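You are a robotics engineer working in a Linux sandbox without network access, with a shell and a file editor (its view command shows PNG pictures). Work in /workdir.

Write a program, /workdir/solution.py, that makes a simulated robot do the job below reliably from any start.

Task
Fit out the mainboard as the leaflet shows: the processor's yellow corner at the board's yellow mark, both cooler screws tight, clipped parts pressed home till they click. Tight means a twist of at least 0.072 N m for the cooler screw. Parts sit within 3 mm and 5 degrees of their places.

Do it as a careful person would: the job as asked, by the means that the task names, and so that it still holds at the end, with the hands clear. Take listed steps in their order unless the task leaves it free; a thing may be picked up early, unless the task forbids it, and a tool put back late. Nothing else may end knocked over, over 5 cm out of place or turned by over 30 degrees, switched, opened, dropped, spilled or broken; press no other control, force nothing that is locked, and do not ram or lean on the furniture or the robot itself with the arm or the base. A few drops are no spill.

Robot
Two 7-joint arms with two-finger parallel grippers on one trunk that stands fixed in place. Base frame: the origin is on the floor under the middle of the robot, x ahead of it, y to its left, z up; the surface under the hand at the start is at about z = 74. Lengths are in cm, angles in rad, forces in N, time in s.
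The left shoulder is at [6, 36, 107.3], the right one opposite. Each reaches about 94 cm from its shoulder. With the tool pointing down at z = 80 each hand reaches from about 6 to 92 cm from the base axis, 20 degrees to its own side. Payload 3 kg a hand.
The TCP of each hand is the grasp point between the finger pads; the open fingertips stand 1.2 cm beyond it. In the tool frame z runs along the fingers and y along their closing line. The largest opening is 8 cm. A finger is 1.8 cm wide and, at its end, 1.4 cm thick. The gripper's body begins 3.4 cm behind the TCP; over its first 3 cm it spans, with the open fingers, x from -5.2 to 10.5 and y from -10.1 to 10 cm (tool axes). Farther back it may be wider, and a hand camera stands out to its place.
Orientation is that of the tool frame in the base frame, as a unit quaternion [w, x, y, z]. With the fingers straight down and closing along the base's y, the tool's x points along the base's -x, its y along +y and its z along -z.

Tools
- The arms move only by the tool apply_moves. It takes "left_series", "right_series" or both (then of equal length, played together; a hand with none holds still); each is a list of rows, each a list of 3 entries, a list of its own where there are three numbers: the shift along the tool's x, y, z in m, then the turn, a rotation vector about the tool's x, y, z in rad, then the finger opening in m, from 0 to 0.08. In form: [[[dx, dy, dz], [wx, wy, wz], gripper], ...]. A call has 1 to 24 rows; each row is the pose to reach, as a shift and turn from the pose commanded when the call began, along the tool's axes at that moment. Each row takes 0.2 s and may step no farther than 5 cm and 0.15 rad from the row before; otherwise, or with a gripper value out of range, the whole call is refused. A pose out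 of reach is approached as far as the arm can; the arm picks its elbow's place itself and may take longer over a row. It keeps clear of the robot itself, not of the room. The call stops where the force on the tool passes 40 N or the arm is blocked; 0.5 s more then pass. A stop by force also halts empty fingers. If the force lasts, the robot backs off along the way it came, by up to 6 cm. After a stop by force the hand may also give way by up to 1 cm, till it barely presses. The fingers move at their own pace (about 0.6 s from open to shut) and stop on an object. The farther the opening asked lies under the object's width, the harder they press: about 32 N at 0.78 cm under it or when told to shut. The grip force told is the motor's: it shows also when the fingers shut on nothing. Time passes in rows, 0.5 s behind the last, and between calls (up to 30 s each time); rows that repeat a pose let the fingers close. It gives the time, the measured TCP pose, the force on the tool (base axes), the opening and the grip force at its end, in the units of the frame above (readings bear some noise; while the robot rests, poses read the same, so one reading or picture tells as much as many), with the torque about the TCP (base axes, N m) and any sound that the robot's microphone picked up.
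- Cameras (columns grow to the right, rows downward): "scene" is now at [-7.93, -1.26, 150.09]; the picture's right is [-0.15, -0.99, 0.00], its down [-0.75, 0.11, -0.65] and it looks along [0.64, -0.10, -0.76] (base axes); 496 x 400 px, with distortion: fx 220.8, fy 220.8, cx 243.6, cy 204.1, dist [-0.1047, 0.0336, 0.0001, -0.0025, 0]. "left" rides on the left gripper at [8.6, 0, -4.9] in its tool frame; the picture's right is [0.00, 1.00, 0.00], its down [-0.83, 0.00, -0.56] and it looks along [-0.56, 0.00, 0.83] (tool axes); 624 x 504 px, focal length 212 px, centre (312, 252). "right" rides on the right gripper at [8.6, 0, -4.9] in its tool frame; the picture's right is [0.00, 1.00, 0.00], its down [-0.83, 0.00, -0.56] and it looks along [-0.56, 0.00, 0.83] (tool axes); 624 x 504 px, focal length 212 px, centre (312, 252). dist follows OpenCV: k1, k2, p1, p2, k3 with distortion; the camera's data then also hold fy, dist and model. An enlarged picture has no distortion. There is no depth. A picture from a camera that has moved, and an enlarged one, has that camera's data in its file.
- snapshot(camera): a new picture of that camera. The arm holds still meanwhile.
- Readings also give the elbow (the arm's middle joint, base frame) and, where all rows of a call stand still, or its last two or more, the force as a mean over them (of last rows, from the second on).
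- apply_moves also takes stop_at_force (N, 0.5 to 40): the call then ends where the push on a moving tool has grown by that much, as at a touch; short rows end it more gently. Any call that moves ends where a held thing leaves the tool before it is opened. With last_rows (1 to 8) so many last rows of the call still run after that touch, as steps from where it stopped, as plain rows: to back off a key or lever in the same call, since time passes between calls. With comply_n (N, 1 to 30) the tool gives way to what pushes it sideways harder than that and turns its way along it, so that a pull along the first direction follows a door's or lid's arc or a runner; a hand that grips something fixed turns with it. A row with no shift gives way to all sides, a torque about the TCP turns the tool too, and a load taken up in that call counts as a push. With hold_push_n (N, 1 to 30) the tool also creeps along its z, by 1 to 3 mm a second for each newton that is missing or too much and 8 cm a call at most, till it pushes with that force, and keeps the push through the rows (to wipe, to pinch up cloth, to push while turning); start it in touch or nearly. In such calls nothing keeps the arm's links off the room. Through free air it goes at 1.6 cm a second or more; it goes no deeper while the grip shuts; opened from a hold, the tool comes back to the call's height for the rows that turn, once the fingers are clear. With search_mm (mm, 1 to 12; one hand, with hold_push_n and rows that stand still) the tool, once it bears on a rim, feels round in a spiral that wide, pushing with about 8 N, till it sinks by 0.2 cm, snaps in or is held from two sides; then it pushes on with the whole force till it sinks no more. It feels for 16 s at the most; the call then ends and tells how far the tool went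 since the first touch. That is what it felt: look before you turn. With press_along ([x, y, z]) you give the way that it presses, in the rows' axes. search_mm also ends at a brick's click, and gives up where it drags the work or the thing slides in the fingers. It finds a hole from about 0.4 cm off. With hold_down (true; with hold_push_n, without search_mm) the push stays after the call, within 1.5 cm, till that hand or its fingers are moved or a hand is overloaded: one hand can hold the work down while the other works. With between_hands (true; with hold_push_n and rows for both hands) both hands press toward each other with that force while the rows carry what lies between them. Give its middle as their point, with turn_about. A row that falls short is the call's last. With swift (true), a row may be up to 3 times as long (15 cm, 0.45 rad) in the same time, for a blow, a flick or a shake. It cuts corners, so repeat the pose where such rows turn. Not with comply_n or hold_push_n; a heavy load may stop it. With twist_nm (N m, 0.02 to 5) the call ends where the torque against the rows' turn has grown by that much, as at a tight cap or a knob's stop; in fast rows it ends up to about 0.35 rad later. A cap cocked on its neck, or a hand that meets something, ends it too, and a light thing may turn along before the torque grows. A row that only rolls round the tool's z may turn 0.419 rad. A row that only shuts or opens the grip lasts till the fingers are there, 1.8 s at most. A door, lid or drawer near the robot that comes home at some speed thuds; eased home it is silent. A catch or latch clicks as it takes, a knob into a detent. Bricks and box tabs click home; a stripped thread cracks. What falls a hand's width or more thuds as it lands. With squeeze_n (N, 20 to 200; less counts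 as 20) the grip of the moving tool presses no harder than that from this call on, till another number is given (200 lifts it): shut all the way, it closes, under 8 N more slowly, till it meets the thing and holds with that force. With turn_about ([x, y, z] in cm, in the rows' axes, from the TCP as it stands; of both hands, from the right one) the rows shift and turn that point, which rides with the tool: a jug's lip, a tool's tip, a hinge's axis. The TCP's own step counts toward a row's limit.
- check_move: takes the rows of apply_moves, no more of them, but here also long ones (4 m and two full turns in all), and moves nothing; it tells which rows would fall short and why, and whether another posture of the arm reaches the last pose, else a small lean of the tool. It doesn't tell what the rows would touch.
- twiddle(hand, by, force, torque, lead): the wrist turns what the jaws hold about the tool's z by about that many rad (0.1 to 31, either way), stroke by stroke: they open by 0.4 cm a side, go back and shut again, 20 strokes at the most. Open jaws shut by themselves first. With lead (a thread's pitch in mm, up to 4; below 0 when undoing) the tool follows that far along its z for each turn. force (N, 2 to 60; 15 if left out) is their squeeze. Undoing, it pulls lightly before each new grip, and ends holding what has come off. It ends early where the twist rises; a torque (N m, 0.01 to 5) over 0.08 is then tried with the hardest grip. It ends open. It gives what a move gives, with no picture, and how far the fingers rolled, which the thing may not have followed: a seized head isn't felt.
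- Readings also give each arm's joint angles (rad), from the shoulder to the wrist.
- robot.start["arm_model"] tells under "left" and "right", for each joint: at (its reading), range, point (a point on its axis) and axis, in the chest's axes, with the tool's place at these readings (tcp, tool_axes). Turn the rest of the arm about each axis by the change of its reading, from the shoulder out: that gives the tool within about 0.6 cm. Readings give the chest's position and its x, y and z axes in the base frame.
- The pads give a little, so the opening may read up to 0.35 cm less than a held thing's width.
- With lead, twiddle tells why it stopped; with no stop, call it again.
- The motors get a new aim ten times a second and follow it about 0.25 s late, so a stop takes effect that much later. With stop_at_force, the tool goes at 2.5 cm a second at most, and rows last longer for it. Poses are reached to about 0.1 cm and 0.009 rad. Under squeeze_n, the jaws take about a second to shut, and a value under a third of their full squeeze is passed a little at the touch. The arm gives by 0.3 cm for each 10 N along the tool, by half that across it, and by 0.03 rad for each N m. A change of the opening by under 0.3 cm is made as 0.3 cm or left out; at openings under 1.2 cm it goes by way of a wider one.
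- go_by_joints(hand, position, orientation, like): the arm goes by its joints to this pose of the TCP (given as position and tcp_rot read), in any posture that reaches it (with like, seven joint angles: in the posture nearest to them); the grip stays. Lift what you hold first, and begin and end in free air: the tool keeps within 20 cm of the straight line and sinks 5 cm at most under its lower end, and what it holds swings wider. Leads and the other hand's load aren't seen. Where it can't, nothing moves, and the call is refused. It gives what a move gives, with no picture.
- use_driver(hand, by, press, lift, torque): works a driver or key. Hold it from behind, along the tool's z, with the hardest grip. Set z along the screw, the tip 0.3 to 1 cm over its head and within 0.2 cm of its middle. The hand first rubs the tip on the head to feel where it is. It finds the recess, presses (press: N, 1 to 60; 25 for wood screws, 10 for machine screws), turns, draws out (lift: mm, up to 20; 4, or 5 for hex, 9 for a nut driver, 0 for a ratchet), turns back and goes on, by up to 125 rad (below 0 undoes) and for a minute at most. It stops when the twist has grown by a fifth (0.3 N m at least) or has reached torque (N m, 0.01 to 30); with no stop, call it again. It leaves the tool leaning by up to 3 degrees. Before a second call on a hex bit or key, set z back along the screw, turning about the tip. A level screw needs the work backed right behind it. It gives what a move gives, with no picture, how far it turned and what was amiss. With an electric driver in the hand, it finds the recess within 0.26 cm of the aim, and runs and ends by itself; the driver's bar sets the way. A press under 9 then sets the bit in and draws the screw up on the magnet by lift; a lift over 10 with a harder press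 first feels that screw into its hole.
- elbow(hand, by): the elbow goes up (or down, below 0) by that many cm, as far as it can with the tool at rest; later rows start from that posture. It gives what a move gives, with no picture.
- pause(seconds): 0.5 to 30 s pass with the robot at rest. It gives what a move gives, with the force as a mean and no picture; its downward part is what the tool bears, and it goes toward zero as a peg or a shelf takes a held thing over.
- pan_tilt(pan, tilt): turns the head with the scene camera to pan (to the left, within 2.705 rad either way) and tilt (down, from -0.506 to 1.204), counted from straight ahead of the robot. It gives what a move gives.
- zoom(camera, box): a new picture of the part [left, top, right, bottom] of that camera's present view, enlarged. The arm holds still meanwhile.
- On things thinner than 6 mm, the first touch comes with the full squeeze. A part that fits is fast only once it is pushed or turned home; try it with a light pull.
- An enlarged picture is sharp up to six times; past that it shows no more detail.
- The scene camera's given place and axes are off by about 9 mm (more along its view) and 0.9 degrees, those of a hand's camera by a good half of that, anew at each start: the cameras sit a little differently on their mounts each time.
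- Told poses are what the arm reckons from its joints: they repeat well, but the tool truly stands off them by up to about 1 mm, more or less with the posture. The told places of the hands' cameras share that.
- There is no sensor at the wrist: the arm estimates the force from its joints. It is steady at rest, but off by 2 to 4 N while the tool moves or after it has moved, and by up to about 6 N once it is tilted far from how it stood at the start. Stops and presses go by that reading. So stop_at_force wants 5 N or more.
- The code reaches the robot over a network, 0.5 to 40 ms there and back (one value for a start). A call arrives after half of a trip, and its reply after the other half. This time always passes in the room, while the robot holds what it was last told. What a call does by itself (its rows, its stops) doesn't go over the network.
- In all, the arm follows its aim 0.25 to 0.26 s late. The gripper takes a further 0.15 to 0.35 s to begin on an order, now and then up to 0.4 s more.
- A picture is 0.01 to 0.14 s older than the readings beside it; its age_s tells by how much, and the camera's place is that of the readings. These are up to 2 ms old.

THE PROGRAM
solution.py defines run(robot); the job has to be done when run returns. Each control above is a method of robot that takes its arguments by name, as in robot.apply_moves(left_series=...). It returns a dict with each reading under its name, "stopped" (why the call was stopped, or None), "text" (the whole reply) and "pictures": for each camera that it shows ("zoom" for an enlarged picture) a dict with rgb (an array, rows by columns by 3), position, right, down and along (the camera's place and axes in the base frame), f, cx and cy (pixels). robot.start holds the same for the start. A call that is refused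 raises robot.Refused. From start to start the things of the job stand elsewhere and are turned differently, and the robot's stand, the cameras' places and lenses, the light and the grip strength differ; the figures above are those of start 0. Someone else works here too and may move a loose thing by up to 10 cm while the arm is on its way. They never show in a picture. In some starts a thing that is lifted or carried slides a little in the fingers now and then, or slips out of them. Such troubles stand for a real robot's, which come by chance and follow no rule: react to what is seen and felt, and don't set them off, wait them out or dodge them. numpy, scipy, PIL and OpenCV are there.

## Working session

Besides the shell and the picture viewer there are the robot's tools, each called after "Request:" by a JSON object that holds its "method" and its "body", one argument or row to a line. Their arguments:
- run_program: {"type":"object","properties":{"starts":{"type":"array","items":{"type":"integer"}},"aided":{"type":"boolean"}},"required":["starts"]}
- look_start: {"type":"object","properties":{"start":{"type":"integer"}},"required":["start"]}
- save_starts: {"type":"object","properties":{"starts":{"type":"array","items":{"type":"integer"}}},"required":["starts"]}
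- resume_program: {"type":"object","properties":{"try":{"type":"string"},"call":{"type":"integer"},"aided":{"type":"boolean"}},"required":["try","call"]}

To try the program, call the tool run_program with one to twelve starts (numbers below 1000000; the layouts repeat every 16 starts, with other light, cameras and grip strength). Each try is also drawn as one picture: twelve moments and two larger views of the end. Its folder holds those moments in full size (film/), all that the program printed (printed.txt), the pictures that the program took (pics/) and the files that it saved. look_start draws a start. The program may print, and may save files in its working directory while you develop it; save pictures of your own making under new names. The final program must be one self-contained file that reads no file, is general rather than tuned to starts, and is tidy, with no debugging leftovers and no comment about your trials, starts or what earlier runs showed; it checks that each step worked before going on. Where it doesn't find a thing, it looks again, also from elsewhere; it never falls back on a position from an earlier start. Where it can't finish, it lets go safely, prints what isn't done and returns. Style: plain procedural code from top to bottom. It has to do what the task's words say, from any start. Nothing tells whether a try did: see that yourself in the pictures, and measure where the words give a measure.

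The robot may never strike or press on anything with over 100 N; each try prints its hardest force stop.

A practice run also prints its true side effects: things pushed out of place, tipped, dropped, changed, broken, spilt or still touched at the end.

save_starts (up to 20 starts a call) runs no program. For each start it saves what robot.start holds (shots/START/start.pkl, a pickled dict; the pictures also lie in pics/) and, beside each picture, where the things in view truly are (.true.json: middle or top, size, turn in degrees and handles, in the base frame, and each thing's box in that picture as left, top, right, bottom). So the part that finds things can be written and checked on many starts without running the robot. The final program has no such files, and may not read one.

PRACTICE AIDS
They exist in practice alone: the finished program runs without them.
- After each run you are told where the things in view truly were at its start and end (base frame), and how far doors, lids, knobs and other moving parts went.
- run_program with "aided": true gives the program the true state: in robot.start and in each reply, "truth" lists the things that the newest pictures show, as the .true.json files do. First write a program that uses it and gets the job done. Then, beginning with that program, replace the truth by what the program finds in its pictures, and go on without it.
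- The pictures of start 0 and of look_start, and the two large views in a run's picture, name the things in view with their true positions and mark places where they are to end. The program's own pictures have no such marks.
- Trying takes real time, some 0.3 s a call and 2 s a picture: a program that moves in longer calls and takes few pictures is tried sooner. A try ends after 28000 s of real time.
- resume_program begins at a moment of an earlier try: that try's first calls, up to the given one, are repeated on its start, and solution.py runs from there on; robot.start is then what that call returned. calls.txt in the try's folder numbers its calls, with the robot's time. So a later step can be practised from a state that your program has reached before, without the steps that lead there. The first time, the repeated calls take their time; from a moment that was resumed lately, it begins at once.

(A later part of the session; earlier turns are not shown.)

```bash
cd /workdir && ls -la . src dev && wc -l src/*
```

```text
.:
total 112
drwxr-xr-x  8 agent agent  4096 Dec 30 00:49 .
drwxr-xr-x 22 root  root   4096 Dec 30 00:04 ..
drwxr-xr-x  2 agent agent  4096 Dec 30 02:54 dev
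drwxr-xr-x  2 agent agent  4096 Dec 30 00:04 pics
drwxr-xr-x 46 agent agent  4096 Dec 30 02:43 runs
drwxr-xr-x 26 agent agent  4096 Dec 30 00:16 shots
-rw-r--r--  1 agent agent 70954 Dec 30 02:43 solution.py
drwxr-xr-x  2 agent agent  4096 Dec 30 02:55 src
drwxr-xr-x  3 agent agent  4096 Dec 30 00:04 start0

dev:
total 21372
drwxr-xr-x 2 agent agent     4096 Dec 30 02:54 .
drwxr-xr-x 8 agent agent     4096 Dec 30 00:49 ..
-rw-r--r-- 1 agent agent     2748 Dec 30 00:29 ana.py
-rw-r--r-- 1 agent agent     2760 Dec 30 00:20 ba.py
-rw-r--r-- 1 agent agent 21716734 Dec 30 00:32 ba0.pkl
-rw-r--r-- 1 agent agent     2135 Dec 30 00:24 ba2.py
-rw-r--r-- 1 agent agent     2762 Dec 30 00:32 ba3.py
-rw-r--r-- 1 agent agent      186 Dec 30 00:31 base.pkl
-rw-r--r-- 1 agent agent      364 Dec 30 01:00 build.py
-rw-r--r-- 1 agent agent     1613 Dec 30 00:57 col.py
-rw-r--r-- 1 agent agent     1576 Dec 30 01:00 dots.txt
-rw-r--r-- 1 agent agent      918 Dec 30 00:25 e1.py
-rw-r--r-- 1 agent agent      548 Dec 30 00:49 e2.py
-rw-r--r-- 1 agent agent     1766 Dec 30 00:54 e3.py
-rw-r--r-- 1 agent agent      272 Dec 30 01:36 e4.py
-rw-r--r-- 1 agent agent     1355 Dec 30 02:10 e5.py
-rw-r--r-- 1 agent agent      783 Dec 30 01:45 e6.py
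-rw-r--r-- 1 agent agent      633 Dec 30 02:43 e7.py
-rw-r--r-- 1 agent agent     2239 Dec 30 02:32 e8.py
-rw-r--r-- 1 agent agent     2834 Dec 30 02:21 hooks.py
-rw-r--r-- 1 agent agent     3531 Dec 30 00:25 lib0.py
-rw-r--r-- 1 agent agent      457 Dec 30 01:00 m12.pkl
-rw-r--r-- 1 agent agent     1372 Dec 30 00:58 mb2.py
-rw-r--r-- 1 agent agent     1285 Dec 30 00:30 mboard.py
-rw-r--r-- 1 agent agent     2084 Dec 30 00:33 mcards.py
-rw-r--r-- 1 agent agent     1597 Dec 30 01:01 md.py
-rw-r--r-- 1 agent agent     1451 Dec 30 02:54 md2.py
-rw-r--r-- 1 agent agent     5011 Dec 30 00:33 meas.py
-rw-r--r-- 1 agent agent      906 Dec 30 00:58 mh.py
-rw-r--r-- 1 agent agent      707 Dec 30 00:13 mont.py
-rw-r--r-- 1 agent agent     2396 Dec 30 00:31 mparts.py
-rw-r--r-- 1 agent agent     2481 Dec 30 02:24 off.py
-rw-r--r-- 1 agent agent     1165 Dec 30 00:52 sv.py
-rw-r--r-- 1 agent agent      926 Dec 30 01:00 t1.py
-rw-r--r-- 1 agent agent      623 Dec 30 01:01 t2.py
-rw-r--r-- 1 agent agent      816 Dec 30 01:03 t3.py
-rw-r--r-- 1 agent agent     1236 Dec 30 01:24 t4.py
-rw-r--r-- 1 agent agent     1505 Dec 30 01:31 t5.py
-rw-r--r-- 1 agent agent     1038 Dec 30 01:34 t6.py
-rw-r--r-- 1 agent agent      672 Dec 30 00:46 truthtab.py
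-rw-r--r-- 1 agent agent      750 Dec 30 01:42 v.py

src:
total 92
drwxr-xr-x 2 agent agent  4096 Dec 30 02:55 .
drwxr-xr-x 8 agent agent  4096 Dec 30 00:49 ..
-rw-r--r-- 1 agent agent  1976 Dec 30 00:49 a_base.py
-rw-r--r-- 1 agent agent 11852 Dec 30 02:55 b_models.py
-rw-r--r-- 1 agent agent  3255 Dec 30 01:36 c1_arm.py
-rw-r--r-- 1 agent agent  3161 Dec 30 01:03 c2_clear.py
-rw-r--r-- 1 agent agent  8053 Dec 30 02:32 c_move.py
-rw-r--r-- 1 agent agent 17630 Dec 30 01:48 d_see.py
-rw-r--r-- 1 agent agent  2943 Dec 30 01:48 e_look.py
-rw-r--r-- 1 agent agent  8438 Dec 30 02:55 f_find.py
-rw-r--r-- 1 agent agent 12403 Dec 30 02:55 g_plan.py
   81 src/a_base.py
  220 src/b_models.py
   69 src/c1_arm.py
   62 src/c2_clear.py
  192 src/c_move.py
  340 src/d_see.py
   54 src/e_look.py
  177 src/f_find.py
  213 src/g_plan.py
 1408 total
```

```bash
cd /workdir && cat src/a_base.py src/b_models.py src/c1_arm.py
```

```text
"""Fits out the mainboard: processor, frame, heat sinks, cooler, screws, fan, memory and cards.

Lengths are in cm and poses are 4 x 4 matrices in the base frame. Every thing has a model made of
coloured boxes, which is matched to the hand cameras' pictures and is used to keep the hands clear.
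"""
from types import SimpleNamespace

import cv2
import numpy as np
from scipy.optimize import least_squares
from scipy.spatial import cKDTree
from scipy.spatial.transform import Rotation

HANDS = ("left", "right")
TABLE = 74.0
S = SimpleNamespace()  # all that is known about the robot and the things


class Trouble(Exception):
    """A step did not work."""


# ---------------------------------------------------------------- poses

def shift(x=0.0, y=0.0, z=0.0):
    pose = np.eye(4)
    pose[:3, 3] = x, y, z
    return pose


def spin(vector):
    pose = np.eye(4)
    pose[:3, :3] = cv2.Rodrigues(np.array(vector, float))[0]
    return pose


def turn(axis, degrees):
    return spin(np.eye(3)["xyz".index(axis)] * np.radians(degrees))


def flat(x, y, z, yaw):
    return shift(x, y, z) @ turn("z", yaw)


def nudge(six):
    """The pose of a shift and a rotation vector."""
    return shift(*six[:3]) @ spin(six[3:6])


def inverse(pose):
    return np.linalg.inv(pose)


def apply(pose, points):
    return np.asarray(points, float) @ pose[:3, :3].T + pose[:3, 3]


def rotation_vector(pose):
    return Rotation.from_matrix(pose[..., :3, :3]).as_rotvec()


def apart(a, b):
    """The distance and the angle in degrees between two poses."""
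    step = inverse(a) @ b
    return np.linalg.norm(step[:3, 3]), np.degrees(np.linalg.norm(rotation_vector(step)))


def heading(pose):
    return np.degrees(np.arctan2(pose[1, 0], pose[0, 0]))


def unit(vectors):
    return vectors / (np.linalg.norm(vectors, axis=-1, keepdims=True) + 1e-12)


def raised(pose, height):
    return shift(z=height) @ pose


DOWN = turn("y", 180)  # fingers down, camera on the robot's side


# ---------------------------------------------------------------- the things

def box(colour, x, y, z, corner=0.0):
    """An upright box with rounded corners; a single number stands for the range -x to x."""
    low, high = np.transpose([r if isinstance(r, tuple) else (-r, r) for r in (x, y, z)])
    return [(colour, (low + high) / 2, (high - low) / 2, corner)]


def rod(colour, radius, bottom, top):
    return box(colour, radius, radius, (bottom, top), radius)


def spot(colour, radius, z):
    """A hole or a round patch in a top face."""
    return rod(colour, radius, z, z + 0.002)


def at(boxes, xs, ys):
    return [(colour, middle + [x, y, 0], half, corner) for x in np.atleast_1d(xs) for y in np.atleast_1d(ys)
            for colour, middle, half, corner in boxes]


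def finned(colour, half_x, half_y, count, fins, top, holes):
    """A heat sink: a plate with two holes and a row of fins that run along y."""
    return (box(colour, half_x, half_y, (0, 0.3), 0.2) + at(spot(None, 0.18, 0.3), *holes)
            + at(box(colour, 0.06, fins[1], (0.3, top)), np.linspace(-1, 1, count) * (fins[0] - 0.06), 0))


def slot(x, y, half_x, half_y):
    return at(box("white", half_x, half_y, (0, 0.7)), x, y)


SHAPES = {
    "board": (
        box("dark", 12.6, 11.1, (-1.6, -1.1)) + box("dark", 11.5, 10, (-0.16, 0))
        + at(box("dark", 2.27, 2.27, (0, 0.3)) + box("gold", 1.7, 1.7, (0.3, 0.302)), -1.4, 4)
        + slot((6.6, 9), 2.8, 0.36, 6.925) + slot(-3.2, -4.4, 4.525, 0.36) + slot(-6.35, -8.8, 1.375, 0.36)
        + at(box(None, 0.7, 0.85, (0, 1.4)), -10.9, (7.6, 2.8, -1.8))
        + at(box(None, 0.7, 0.85, (0, 2.5)), -10.9, (5.2, 0.4))
        + at(box("dark", 0.48, 2.6, (0, 1.25)), 10.8, 2.4) + at(box("dark", 1.3, 0.3, (0, 0.65)), 2, -9.3)
        + at(rod(None, 0.3, 0, 0.7), -6.9, (7.5, 6.6, 2.1, 1.2)) + at(rod(None, 0.3, 0, 0.7), (3.2, 4.1), 8.8)
        + at(rod(None, 0.3, 0, 0.7), (-2, -1.1, -0.2), -9.3) + at(rod(None, 0.92, 0, 0.35), 2.8, -7.6)
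        + at(rod(None, 0.5, 0, 0.96), (-6.1, 3.3), 4)
        + at(rod(None, 0.15, 0, 1.9), 2.3, 5.2) + at(rod(None, 0.15, 0, 1.9), -5.1, 2.8)
        + at(rod(None, 0.15, 0, 0.85), -8.6, (1.7, 7.1)) + at(rod(None, 0.15, 0, 0.85), (-4.2, 1.4), 8.8)
        + at(rod(None, 0.15, 0, 0.85), (-7, -0.2), -1.4) + at(rod(None, 0.15, 0, 0.85), (6.3, 9.7), -6.8)),
    "processor": box("green", 1.875, 1.875, (0, 0.12)) + box(None, 1.575, 1.575, (0.12, 0.44)),
    "frame": (at(box("red", 2.89, 0.262, (0, 0.7)), 0, (-2.628, 2.628))
              + at(box("red", 0.262, 2.89, (0, 0.7)), (-2.628, 2.628), 0)),
    "low sink": finned("green", 3.3, 0.8, 14, (2.4, 0.8), 1.5, ((-2.8, 2.8), 0)),
    "tall sink": finned("blue", 1.1, 3.2, 6, (1.1, 2.3), 2.2, (0, (-2.7, 2.7))),
    "drive sink": finned("gold", 3.9, 1.1, 17, (3, 1.1), 1.0, ((-3.4, 3.4), 0)),
    "chipset sink": finned("purple", 2.2, 1.8, 7, (1.3, 1.8), 1.2, ((-1.7, 1.7), 0)),
    "cooler": (
        box(None, 1.7, 1.7, (0, 0.28)) + box("grey", 5.4, 1.7, (0.28, 0.58), 0.2)
        + box("grey", 2.9, 2.9, (0.58, 0.93))
        + at(box("busy", 0.06, 2.9, (0.93, 3)), np.linspace(-2.84, 2.84, 19), 0)
        + at(rod(None, 0.15, 3, 3.6), (-2.5, 2.5), (-2.5, 2.5)) + at(spot(None, 0.27, 0.58), (-4.7, 4.7), 0)
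        + at(spot(None, 0.18, 0.58), 3.7, 1.2) + at(spot(None, 0.18, 0.58), -3.7, -1.2)),
    "fan": (box("white", 3, 3, (0, 1.5), 0.3) + spot("brown", 2.82, 1.5) + spot(None, 1.05, 1.502)
            + at(spot(None, 0.18, 1.5), (-2.5, 2.5), (-2.5, 2.5))),
    "screw": rod("busy", 0.16, 0, 0.1) + rod("busy", 0.225, 0.1, 1) + rod("busy", 0.45, 1, 1.33)
             + rod("busy", 0.36, 1.33, 1.4),
    "memory": (box("gold", 0.07, 6.665, (0, 0.55)) + box("teal", 0.31, 6.55, (0.55, 3.3))
               + box("white", 0.29, (-5.9, 4.5), (3.3, 3.45)) + box("orange", 0.35, (4.5, 6.5), (2, 3.5))),
    "network card": (
        box("gold", 1.11, 0.08, (0, 0.56)) + box("green", (-2.54, 4.5), 0.08, (0.56, 5))
        + box(None, (-2.66, -2.54), (-1.3, 0.1), (0.46, 6)) + box("dark", (0.5, 3.07), (-0.68, -0.08), (1.6, 4.2))
        + box(None, (-2.45, -0.64), (-0.68, -0.08), (2.35, 3.97))),
    "video card": (
        box("gold", 4.26, 0.08, (0, 0.54)) + box("dark", (-5.71, 9.29), 0.08, (0.54, 6.33))
        + box("red", (-5.45, 9), (-1.93, -0.08), (0.82, 6.1))
        + box(None, (-5.83, -5.71), (-2.05, 0.08), (0.2, 6.75))),
    "rest": box("orange", 2.8, 2.8, (0, 0.4)) + box(None, 1.3, 1.3, (0.4, 1.5)),
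    "block": box("orange", 4, 1.8, (0, 1.4), 0.2) + at(spot(None, 0.245, 1.4), (-1.8, 1.8), 0),
    "holder": (
        box("white", 8.77, 11.75, (0, 0.58))
        + at(box("white", 0.6, 0.23, (0.58, 2.8)), (-4, 4), (6.35, 9))
        + at(box("white", 0.5, 0.9, (0.58, 1.4)), (-4, 4), 7.5)
        + at(box("white", 0.6, 0.23, (0.58, 2.8)), (-2.4, 2), (-0.35, 1.05))
        + at(box("white", 0.65, 0.23, (0.58, 2.2)), (-5.4, 3.4), (-11.02, -9.78, -6.62, -5.38))),
    "leaflet": box("paper", (0, 0.3), 21, (0, 30)),
    "stand": (box("wood", 9.5, 3.5, (0, 6.9), 0.4) + at(spot(None, 0.45, 6.9), 4.2, 0)
              + at(rod("blue", 1.35, 9.5, 19.4), -4.2, 0)),
    "driver": (rod(None, 0.08, 0, 0.7) + rod(None, 0.3, 0.7, 9.3) + rod("dark", 1.4, 9.3, 11.5)
               + box("red", 0.4, (-3.05, 0), (9.8, 10.55)) + box("orange", 2.1, 2.1, (11.5, 21.7), 0.6)
               + at(box("dark", 0.015, 1.28, (12.57, 18.97)), (-2.1, 2.1), 0)),
}

# The gold dots that are printed on the board, in tenths of a mm.
DOTS = np.array([pair.split(",") + [0] for pair in """
@DOTS@
    """.split()], float) / 100


def within(points, boxes):
    """Which points lie in one of the boxes."""
    _, middles, halves, corners = map(np.array, zip(*boxes))
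    beyond = np.abs(points[:, None] - middles) - halves
    sideways = np.linalg.norm(np.maximum(beyond[..., :2] + corners[:, None], 0), axis=-1)
    return ((sideways <= corners) & (beyond[..., 2] < 0)).any(1)


def spaced(half, step):
    count = max(1, round(2 * half / step))
    return ((np.arange(count) + 0.5) / count * 2 - 1) * half


def samples_of(middle, half, corner, step):
    """Points on a box's edges, as (point, normal, other normal, rounded), and on its faces, with normals."""
    rim, edges, faces, up = [], [], [], np.eye(3)[2]
    for quarter in range(4):
        sign = np.array([(1, 1), (-1, 1), (-1, -1), (1, -1)][quarter] + (0,))
        out, onward = turn("z", 90 * quarter)[:3, :2].T
        straight = half @ np.abs(onward) - corner
        rim += [(out * half + onward * s, out) for s in spaced(straight, step) if straight > 1e-6]
        pivot = sign * (half - corner)
        if corner:
            normals = [out * np.cos(a) + onward * np.sin(a) for a in np.linspace(0, np.pi / 2, 7)]
            rim += [(pivot + corner * unit(a + b), unit(a + b)) for a, b in zip(normals, normals[1:])]
            uprights = [(pivot + corner * unit(a + b), a, b, True) for a, b in zip(normals, normals[1:])]
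        else:
            uprights = [(pivot, out, onward, False)]
        edges += [(p + z * up, a, b, rounded) for p, a, b, rounded in uprights
                  for z in spaced(half[2], step) if half[2] > 0.07]
    for side in (up, -up) if half[2] > 0.01 else (up,):
        edges += [(p + side * half, side, normal, False) for p, normal in rim]
        faces += [(np.array([x, y, side[2] * half[2]]), side) for x in spaced(half[0], step)
                  for y in spaced(half[1], step)
                  if np.hypot(*np.maximum(np.abs([x, y]) - half[:2] + corner, 0)) <= corner]
    faces += [(p + z * up, normal) for p, normal in rim for z in spaced(half[2], step) if half[2] > 0.01]
    return [(middle + p, *rest) for p, *rest in edges], [(middle + p, normal) for p, normal in faces]


def build_model(boxes):
    """The outer edges, coloured faces and solid boxes of a shape."""
    solids = [b for b in boxes if b[2][2] > 0.01]
    low = np.min([middle - half for _, middle, half, _ in solids], 0)
    high = np.max([middle + half for _, middle, half, _ in solids], 0)
    radius = np.linalg.norm(high - low) / 2
    edges, faces = [], []
    for colour, middle, half, corner in boxes:
        on_edges, on_faces = samples_of(middle, half, corner, max(0.06, radius / 30))
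        edges += on_edges
        faces += [(p, normal, COLOURS.index(colour)) for p, normal in on_faces if colour]
    point, one, other, rounded = map(np.array, zip(*edges))
    buried = within(point + 0.01 * unit(one + other), solids)
    for a, b in ((one, other), (other, one)):
        buried |= within(point + 0.01 * (a - b), solids) & ~rounded
    model = SimpleNamespace(middle=(low + high) / 2, half=(high - low) / 2, radius=radius)
    model.edge, model.one, model.other, model.rounded = (a[~buried] for a in (point, one, other, rounded))
    model.tangent = unit(np.cross(model.one, model.other))
    point, normal, colour = map(np.array, zip(*faces))
    bare = ~within(point + 0.001 * normal, boxes)
    model.face, model.normal, model.colour = point[bare], normal[bare], colour[bare]
    model.boxes = (np.array([shift(*b[1]) for b in solids]), np.array([b[2] for b in solids]))
    model.cores = (model.boxes[0], np.array([b[2] - 0.3 * b[3] * np.array([1, 1, 0]) for b in solids]))
    add_sketch(model)
    return model


def add_sketch(model):
    """Adds a few of the model's points, and from which of the SIGHTS each one can be seen."""
    random = np.random.default_rng(0)
    edges = random.permutation(len(model.edge))[:1500]
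    faces = random.permutation(len(model.face))[:1000]
    eyes = model.middle + SIGHTS * (15 + 2 * model.radius)
    edges_seen = np.array([visible_edges(model, eye, model.cores, edges) for eye in eyes])
    faces_seen = np.array([visible_faces(model, eye, model.cores, faces) for eye in eyes])
    model.sketch = [(edges[np.argsort(~e, kind="stable")[:min(e.sum(), 160)]],
                     faces[np.argsort(~f, kind="stable")[:min(f.sum(), 100)]])
                    for e, f in zip(edges_seen, faces_seen)]


def covered(points, eye, boxes):
    """Which points are hidden from the eye by one of the boxes, given as poses and half sizes."""
    poses, halves = boxes
    hidden = np.zeros(len(points), bool)
    for pose, half in zip(poses, halves):
        start = (points - pose[:3, 3]) @ pose[:3, :3]
        way = (eye - pose[:3, 3]) @ pose[:3, :3] - start + 1e-9
        a, b = (-half - start) / way, (half - start) / way
        enter, leave = np.minimum(a, b).max(1), np.maximum(a, b).min(1)
        hidden |= (enter < leave) & (leave > 0) & (enter < 1)
    return hidden


def visible_edges(model, eye, boxes, chosen=slice(None)):
    point, one, other = model.edge[chosen], model.one[chosen], model.other[chosen]
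    a, b = ((eye - point) * one).sum(1) > 0, ((eye - point) * other).sum(1) > 0
    seen = np.where(model.rounded[chosen], a != b, a | b)
    seen[seen] = ~covered((point + 0.015 * (one + other))[seen], eye, boxes)
    return seen


def visible_faces(model, eye, boxes, chosen=slice(None)):
    point, normal = model.face[chosen], model.normal[chosen]
    facing = (unit(eye - point) * normal).sum(1)
    seen = facing > np.random.default_rng(0).random(len(point))  # slanted faces count less
    seen[seen] = ~covered((point + 0.01 * normal)[seen], eye, boxes)
    return seen


def sphere_points(count):
    z = spaced(1, 2 / count)
    angle = np.arange(count) * np.pi * (3 - np.sqrt(5))
    return np.column_stack([np.sqrt(1 - z * z) * np.cos(angle), np.sqrt(1 - z * z) * np.sin(angle), z])


SIGHTS = sphere_points(120)
HUES = dict(red=2, orange=20, brown=25, wood=35, gold=43, green=128, teal=173, blue=-137, purple=-94)
COLOURS = list(HUES) + ["dark", "white", "paper", "grey", "busy"]


def model_of(name):
    kind = name.rstrip(" 12")
    if kind not in S.models:
        S.models[kind] = build_model(SHAPES[kind])
    return S.models[kind]

# ---------------------------------------------------------------- the arms

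def forward(hand, angles):
    """For rows of joint angles: the tool's poses, and a point on each joint's axis, and the axes."""
    arm = S.arms[hand]
    poses, points, axes = np.tile(S.chest, (len(angles), 1, 1)), [], []
    for point, axis, angle in zip(np.array(arm["point"]), unit(np.array(arm["axis"])), (angles - arm["at"]).T):
        points.append(poses[:, :3, :3] @ point + poses[:, :3, 3])
        axes.append(poses[:, :3, :3] @ axis)
        joint = np.tile(np.eye(4), (len(angles), 1, 1))
        joint[:, :3, :3] = Rotation.from_rotvec(angle[:, None] * axis).as_matrix()
        joint[:, :3, 3] = point - joint[:, :3, :3] @ point
        poses = poses @ joint
    end = shift(*arm["tcp"])
    end[:3, :3] = Rotation.from_matrix(np.transpose(arm["tool_axes"])).as_matrix()
    return poses @ end, np.stack(points, 1), np.stack(axes, 1)


def jacobian(poses, points, axes):
    return np.concatenate([np.cross(axes, poses[:, None, :3, 3] - points) / 50, axes], 2).transpose(0, 2, 1)


def side_of(hand):
    return 1 if hand == "left" else -1


def other_hand(hand):
    return HANDS[hand == "left"]


def shoulder(hand):
    return apply(S.chest, S.arms[hand]["point"][0])


def outward(hand, point):
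    """The direction from the shoulder to the point, in degrees."""
    x, y = (np.asarray(point)[..., :2] - shoulder(hand)[:2]).T
    return np.degrees(np.arctan2(y, x))


def yaw_of(poses):
    """The tool's turn about its own z, apart from its lean; 0 with the camera on the robot's side."""
    turned = poses[..., :3, :3] @ DOWN[:3, :3]
    return np.degrees(np.arctan2(turned[..., 1, 0] - turned[..., 0, 1], turned[..., 0, 0] + turned[..., 1, 1]))


def postures(hand, goals):
    """Joint angles with the elbow up for each goal, and how far they are from their limits (below 0: too far)."""
    goals = np.asarray(goals)
    low, high = np.transpose(S.arms[hand]["range"])
    low[3] = 0.45  # the arm is fully stretched here
    bearing = np.radians(outward(hand, goals[:, :3, 3] - 20 * goals[:, :3, 2]))
    angles = np.tile([0, 0.5, 0, 1.8, 0, 0.9, 0.0], (len(goals), 1))
    angles[:, 0] = -side_of(hand) * bearing
    angles[:, 6] = side_of(hand) * (np.radians(yaw_of(goals)) - bearing)
    for _ in range(30):
        poses, points, axes = forward(hand, angles)
        miss = np.hstack([(goals - poses)[:, :3, 3] / 50, rotation_vector(goals @ inverse(poses))])
        slopes = np.delete(jacobian(poses, points, axes), 2, 2)
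        step = np.linalg.solve(slopes.transpose(0, 2, 1) @ slopes + 2e-4 * np.eye(6),
                               slopes.transpose(0, 2, 1) @ miss[..., None])[..., 0]
        angles += np.insert(step * (0.4 / np.maximum(np.abs(step).max(1), 0.4))[:, None], 2, 0, 1)
        angles[:, :6] = angles[:, :6].clip(low[:6], high[:6])
    centre = (low[6] + high[6]) / 2
    angles[:, 6] = (angles[:, 6] - centre + np.pi) % (2 * np.pi) + centre - np.pi
    room = np.minimum(angles - low, high - angles).min(1)
    room = np.minimum(room, np.maximum(angles[:, 5] - 0.02, 0.05))  # the wrist is awkward when it is straight
    return angles, np.minimum(room, 1) - 30 * np.maximum(np.linalg.norm(miss, axis=1) - 0.001, 0) - 0.01
```

```bash
cd /workdir && cat src/c2_clear.py src/c_move.py
```

```text
# ---------------------------------------------------------------- keeping clear

def hand_boxes(opening):
    """The fingers, the gripper and its camera in the tool's frame, as poses and half sizes."""
    parts = []
    for side in (-1, 1):
        for half, thick, z in ((0.9, 1.45, (-0.6, 1.2)), (1.05, 2.0, (-1.4, -0.6)), (1.05, 2.7, (-3.4, -1.4))):
            parts += at(box(None, half, thick / 2, z), 0, side * (opening + thick) / 2)
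    parts += (box(None, 3.15, 10.15, (-10.5, -3.4)) + box(None, (-5.3, -3), 1.8, (-10, -4.2))
              + box(None, (6.5, 10.6), 1.6, (-9, -3.4)) + box(None, (3, 6.5), 1.8, (-10.5, -6))
              + box(None, 5, 5, (-21, -10.5)))
    return np.array([shift(*part[1]) for part in parts]), np.array([part[2] for part in parts])


def boxes_of(name):
    return placed(model_of(name).boxes, S.things[name])


def obstacles(*left_out):
    held = [load[0] for load in S.held.values() if load]
    return joined(placed(hand_boxes(8), shift(z=-100)),
                  *[boxes_of(name) for name in S.things if name not in left_out and name not in held])


def gaps(poses, own, others, floor=TABLE):
    """For each pose, the least gap of the boxes that it carries to the others and the table, up to 3 cm."""
    moved = np.asarray(poses)[:, None] @ own[0]
    reach = (np.abs(moved[..., :3, :3]) @ own[1][..., None])[..., 0]
    least = np.minimum((moved[..., 2, 3] - reach[..., 2]).min(1) - floor, 3)
    other_reach = (np.abs(others[0][:, :3, :3]) @ others[1][..., None])[..., 0]
    near = np.ones(moved.shape[:2] + (len(other_reach),), bool)
    for k in range(3):
        near &= np.abs(moved[..., k, 3, None] - others[0][:, k, 3]) < reach[..., k, None] + other_reach[:, k] + 3
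    pairs = np.argwhere(near)
    for first in range(0, len(pairs), 20000):
        pose, mine, other = pairs[first:first + 20000].T
        a, b = moved[pose, mine, :3, :3].transpose(0, 2, 1), others[0][other, :3, :3].transpose(0, 2, 1)
        axes = unit(np.concatenate([a, b, np.cross(a[:, :, None], b[:, None]).reshape(-1, 9, 3)], 1))
        apart_ = np.abs(axes @ (moved[pose, mine, :3, 3] - others[0][other, :3, 3])[..., None])
        apart_ -= np.abs(axes @ a.transpose(0, 2, 1)) @ own[1][mine, :, None]
        apart_ -= np.abs(axes @ b.transpose(0, 2, 1)) @ others[1][other, :, None]
        apart_[np.linalg.norm(axes, axis=2) < 0.5] = -np.inf
        np.minimum.at(least, pose, apart_.max((1, 2)))
    return least


def arm_gaps(hand, angles):
    """The least gap of the wrist and the forearm to the things."""
    points = forward(hand, angles)[1]
    cube = (np.eye(4)[None], np.full((1, 3), 6.5))
    places = [shift(*(p[5] + share * (p[3] - p[5]))) for p in points for share in (0, 0.3, 0.6)]
    return gaps(places, cube, obstacles()).reshape(-1, 3).min(1)


def carried(hand):
    """The boxes of the hand and of what it holds, in the tool's frame."""
    boxes = hand_boxes(S.opening[hand] if not S.held[hand] else width(hand))
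    if S.held[hand]:
        name, grip = S.held[hand]
        boxes = joined(boxes, placed((shift(*model_of(name).middle)[None], model_of(name).half[None]), grip))
    return boxes

# ---------------------------------------------------------------- moving

def call(name, **arguments):
    reply = getattr(S.robot, name)(**arguments)
    S.calls += 1  #dbg
    if "left_position" in reply:
        S.reading, S.resting = reply, name == "pause"
    return reply


def rest():
    """Lets the arms come to rest."""
    if not S.resting:
        call("pause", seconds=0.5)


def tool(hand):
    w, x, y, z = S.reading[hand + "_tcp_rot"]
    pose = shift(*S.reading[hand + "_position"])
    pose[:3, :3] = Rotation.from_quat([x, y, z, w]).as_matrix()
    return pose


def joints(hand):
    return np.array(S.reading[hand + "_joint angles"], float)


def width(hand):
    return S.reading[hand + "_grip_width"]


def rows(hand, poses):
    """The rows for these poses. Tiny turns are left out, as every turn ends with an error of its own."""
    steps = inverse(S.aim[hand]) @ np.array(poses)
    turns = rotation_vector(steps)
    turns *= np.linalg.norm(turns, axis=1).max() > 0.004
    S.aim[hand] = S.aim[hand] @ nudge(np.append(steps[-1, :3, 3], turns[-1]))
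    return [[(step[:3, 3] / 100).tolist(), vector.tolist(), S.opening[hand] / 100]
            for step, vector in zip(steps, turns)]


def review_aim(hand, trust):
    """Draws the reckoning of the commanded pose toward the measured one."""
    distance, angle = apart(S.aim[hand], tool(hand))
    step = inverse(S.aim[hand]) @ tool(hand)
    shares = np.repeat([1 if distance > 0.15 else 1 - trust, 1 if angle > 0.9 else 0.25], 3)
    S.aim[hand] = S.aim[hand] @ nudge(shares * np.append(step[:3, 3], rotation_vector(step)))


def line(start, goal, step=4.0, angle=7.5):
    """The poses on the straight way from start to goal, without the first."""
    distance, degrees = apart(start, goal)
    count = max(1, int(np.ceil(max(distance / step, degrees / angle))))
    vector = rotation_vector(inverse(start) @ goal)
    way = goal[:3, 3] - start[:3, 3]
    return [shift(*way * k / count) @ start @ spin(vector * k / count) for k in range(1, count + 1)]


def follow(hand, poses, **options):
    """Moves through the poses and gives the last reply; ends early at a stop."""
    for first in range(0, len(poses), 24):
        reply = call("apply_moves", **{hand + "_series": rows(hand, poses[first:first + 24])}, **options)
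        short = apart(tool(hand), S.aim[hand])[0] > 1.5
        review_aim(hand, 0 if reply["stopped"] or "hold_push_n" in options else 0.65)
        if reply["stopped"] or short:
            break
    return reply


def move(hand, goal, step=4.0, **options):
    return follow(hand, line(S.aim[hand], goal, step), **options)


def stay(hand, count=1, **options):
    return follow(hand, [S.aim[hand]] * count, **options)


def sweep(start, goal, extra, step=4.0, angle=7.0):
    """The poses on a straight way on which yaw and lean change evenly, with extra degrees of yaw."""
    yaws = np.array([yaw_of(start), yaw_of(goal)])
    leans = [rotation_vector(pose @ inverse(turn("z", yaw) @ DOWN)) for pose, yaw in zip((start, goal), yaws)]
    change = (yaws[1] - yaws[0] + 180) % 360 - 180 + extra
    way = goal[:3, 3] - start[:3, 3]
    turning = abs(change) + np.degrees(np.linalg.norm(leans[1] - leans[0]))
    count = max(1, int(np.ceil(max(np.linalg.norm(way) / step, turning / angle))))
    return [shift(*(start[:3, 3] + k * way)) @ spin(leans[0] + k * (leans[1] - leans[0]))
            @ turn("z", yaws[0] + k * change) @ DOWN for k in np.arange(1, count + 1) / count]


def lifted(hand, pose, height):
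    """The pose at this height, drawn in toward the shoulder if it is far out."""
    way = pose[:3, 3] - 20 * pose[:3, 2] - shoulder(hand)
    back = min(max(np.hypot(*way[:2]) - 70, 0), 0.7 * (height - pose[2, 3]))
    return shift(*-back * unit(way[:2]), height - pose[2, 3]) @ pose


def route(hand, start, goal, others):
    """The lowest way to the goal that the arm can go and that keeps clear; None if there is none."""
    own = carried(hand)
    ends = gaps([start, goal], own, others)
    base = max(start[2, 3], goal[2, 3])
    ready = shift(55, 22 * side_of(hand)) @ DOWN
    for detour in (False, True):
        for height in [base + rise for rise in (0, 3, 7, 12, 19, 28) if base + rise < 116]:
            first, last = lifted(hand, start, height), lifted(hand, goal, height)
            via = [raised(ready, max(height, 92))] if detour else []
            for extra in (0, 360, -360):
                way = line(start, first) if height > start[2, 3] else []
                for a, b in zip([first] + via, via + [last]):
                    way += sweep(a, b, extra if b is last else 0)
                way += line(last, goal) if height > goal[2, 3] else []
                if len(way) > 110:
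                    continue
                fine = np.array([p for a, b in zip([start] + way, way) for p in line(a, b, 1.5, 4)])
                leeway = [end + 0.3 * np.linalg.norm(fine[:, :2, 3] - pose[:2, 3], axis=1) - 0.15
                          for end, pose in zip(ends, (start, goal))]
                if (gaps(fine, own, others) < np.minimum(np.min(leeway, 0), 1.5)).any():
                    continue
                angles, room = postures(hand, [start] + way)
                angles[0, 6] = joints(hand)[6] if abs(angles[0, 6] - joints(hand)[6]) > 3 else angles[0, 6]
                if (room[2:] > -0.02).all() and np.abs(np.diff(angles[:, 6])).max() < 2.5 \
                        and (arm_gaps(hand, angles) > 0).all():
                    return way
    return None


def all_but(hand):
    """The boxes of all that this hand could run into."""
    other = other_hand(hand)
    return joined(obstacles(), placed(carried(other), tool(other)))


def unwind(hand):
    """Brings the arm back to its elbow-up posture, with the tool where it is."""
    (best,), (room,) = postures(hand, [tool(hand)])
    now, aim = joints(hand), S.aim[hand]
    best[6] += 2 * np.pi * np.round((now[6] - best[6]) / (2 * np.pi))
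    if np.abs(best - now).max() < 0.45 or room < -0.1:
        return
    way = forward(hand, np.linspace(now, best, 15))[0]
    if min(best[1], now[1]) > 0.3:
        call("elbow", hand=hand, by=30)
    elif gaps(way, carried(hand), all_but(hand)).min() > 1.5:
        x, y, z, w = Rotation.from_matrix(aim[:3, :3]).as_quat()
        try:
            call("go_by_joints", hand=hand, position=aim[:3, 3].tolist(), orientation=[w, x, y, z], like=best.tolist())
        except S.robot.Refused as refusal:
            print("refused", refusal)  #dbg
    print("unwind", hand, now.round(2), best.round(2), joints(hand).round(2), six(inverse(aim) @ tool(hand)))  #dbg
    review_aim(hand, 0)


def travel(hand, goal, alone=True):
    """Takes the hand to the goal round all that is in the way; alone, the other hand is parked first."""
    if alone:
        park(other_hand(hand))
    for _ in range(3):
        way = route(hand, S.aim[hand], goal, all_but(hand))
        if way is None:
            raise Trouble(f"the {hand} hand has no clear way")
        for piece in np.array_split(way, -(-len(way) // 14)):
            unwind(hand)
            if follow(hand, piece)["stopped"] or apart(tool(hand), piece[-1])[0] > 1.5:
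                break
        distance, angle = apart(tool(hand), goal)
        if distance < 0.5 and angle < 1.5:
            return
        print("TRAVEL short", distance, angle, S.reading["stopped"], joints(hand))  #dbg
    raise Trouble(f"the {hand} hand does not get there")


def settle(hand, goal, within_=0.04):
    """Moves to a goal nearby and corrects what is left."""
    for _ in range(4):
        distance, angle = apart(tool(hand), goal)
        if distance < within_ and angle < 0.35:
            break
        if move(hand, goal, 2.0)["stopped"]:
            break
        rest()


def set_fingers(hand, opening, **options):
    S.opening[hand] = float(np.clip(opening, 0, 8))
    return stay(hand, **options)


def park(hand):
    goal = shift(48, 52 * side_of(hand), 106) @ DOWN
    if apart(tool(hand), goal)[0] > 3:
        travel(hand, goal, alone=False)
```

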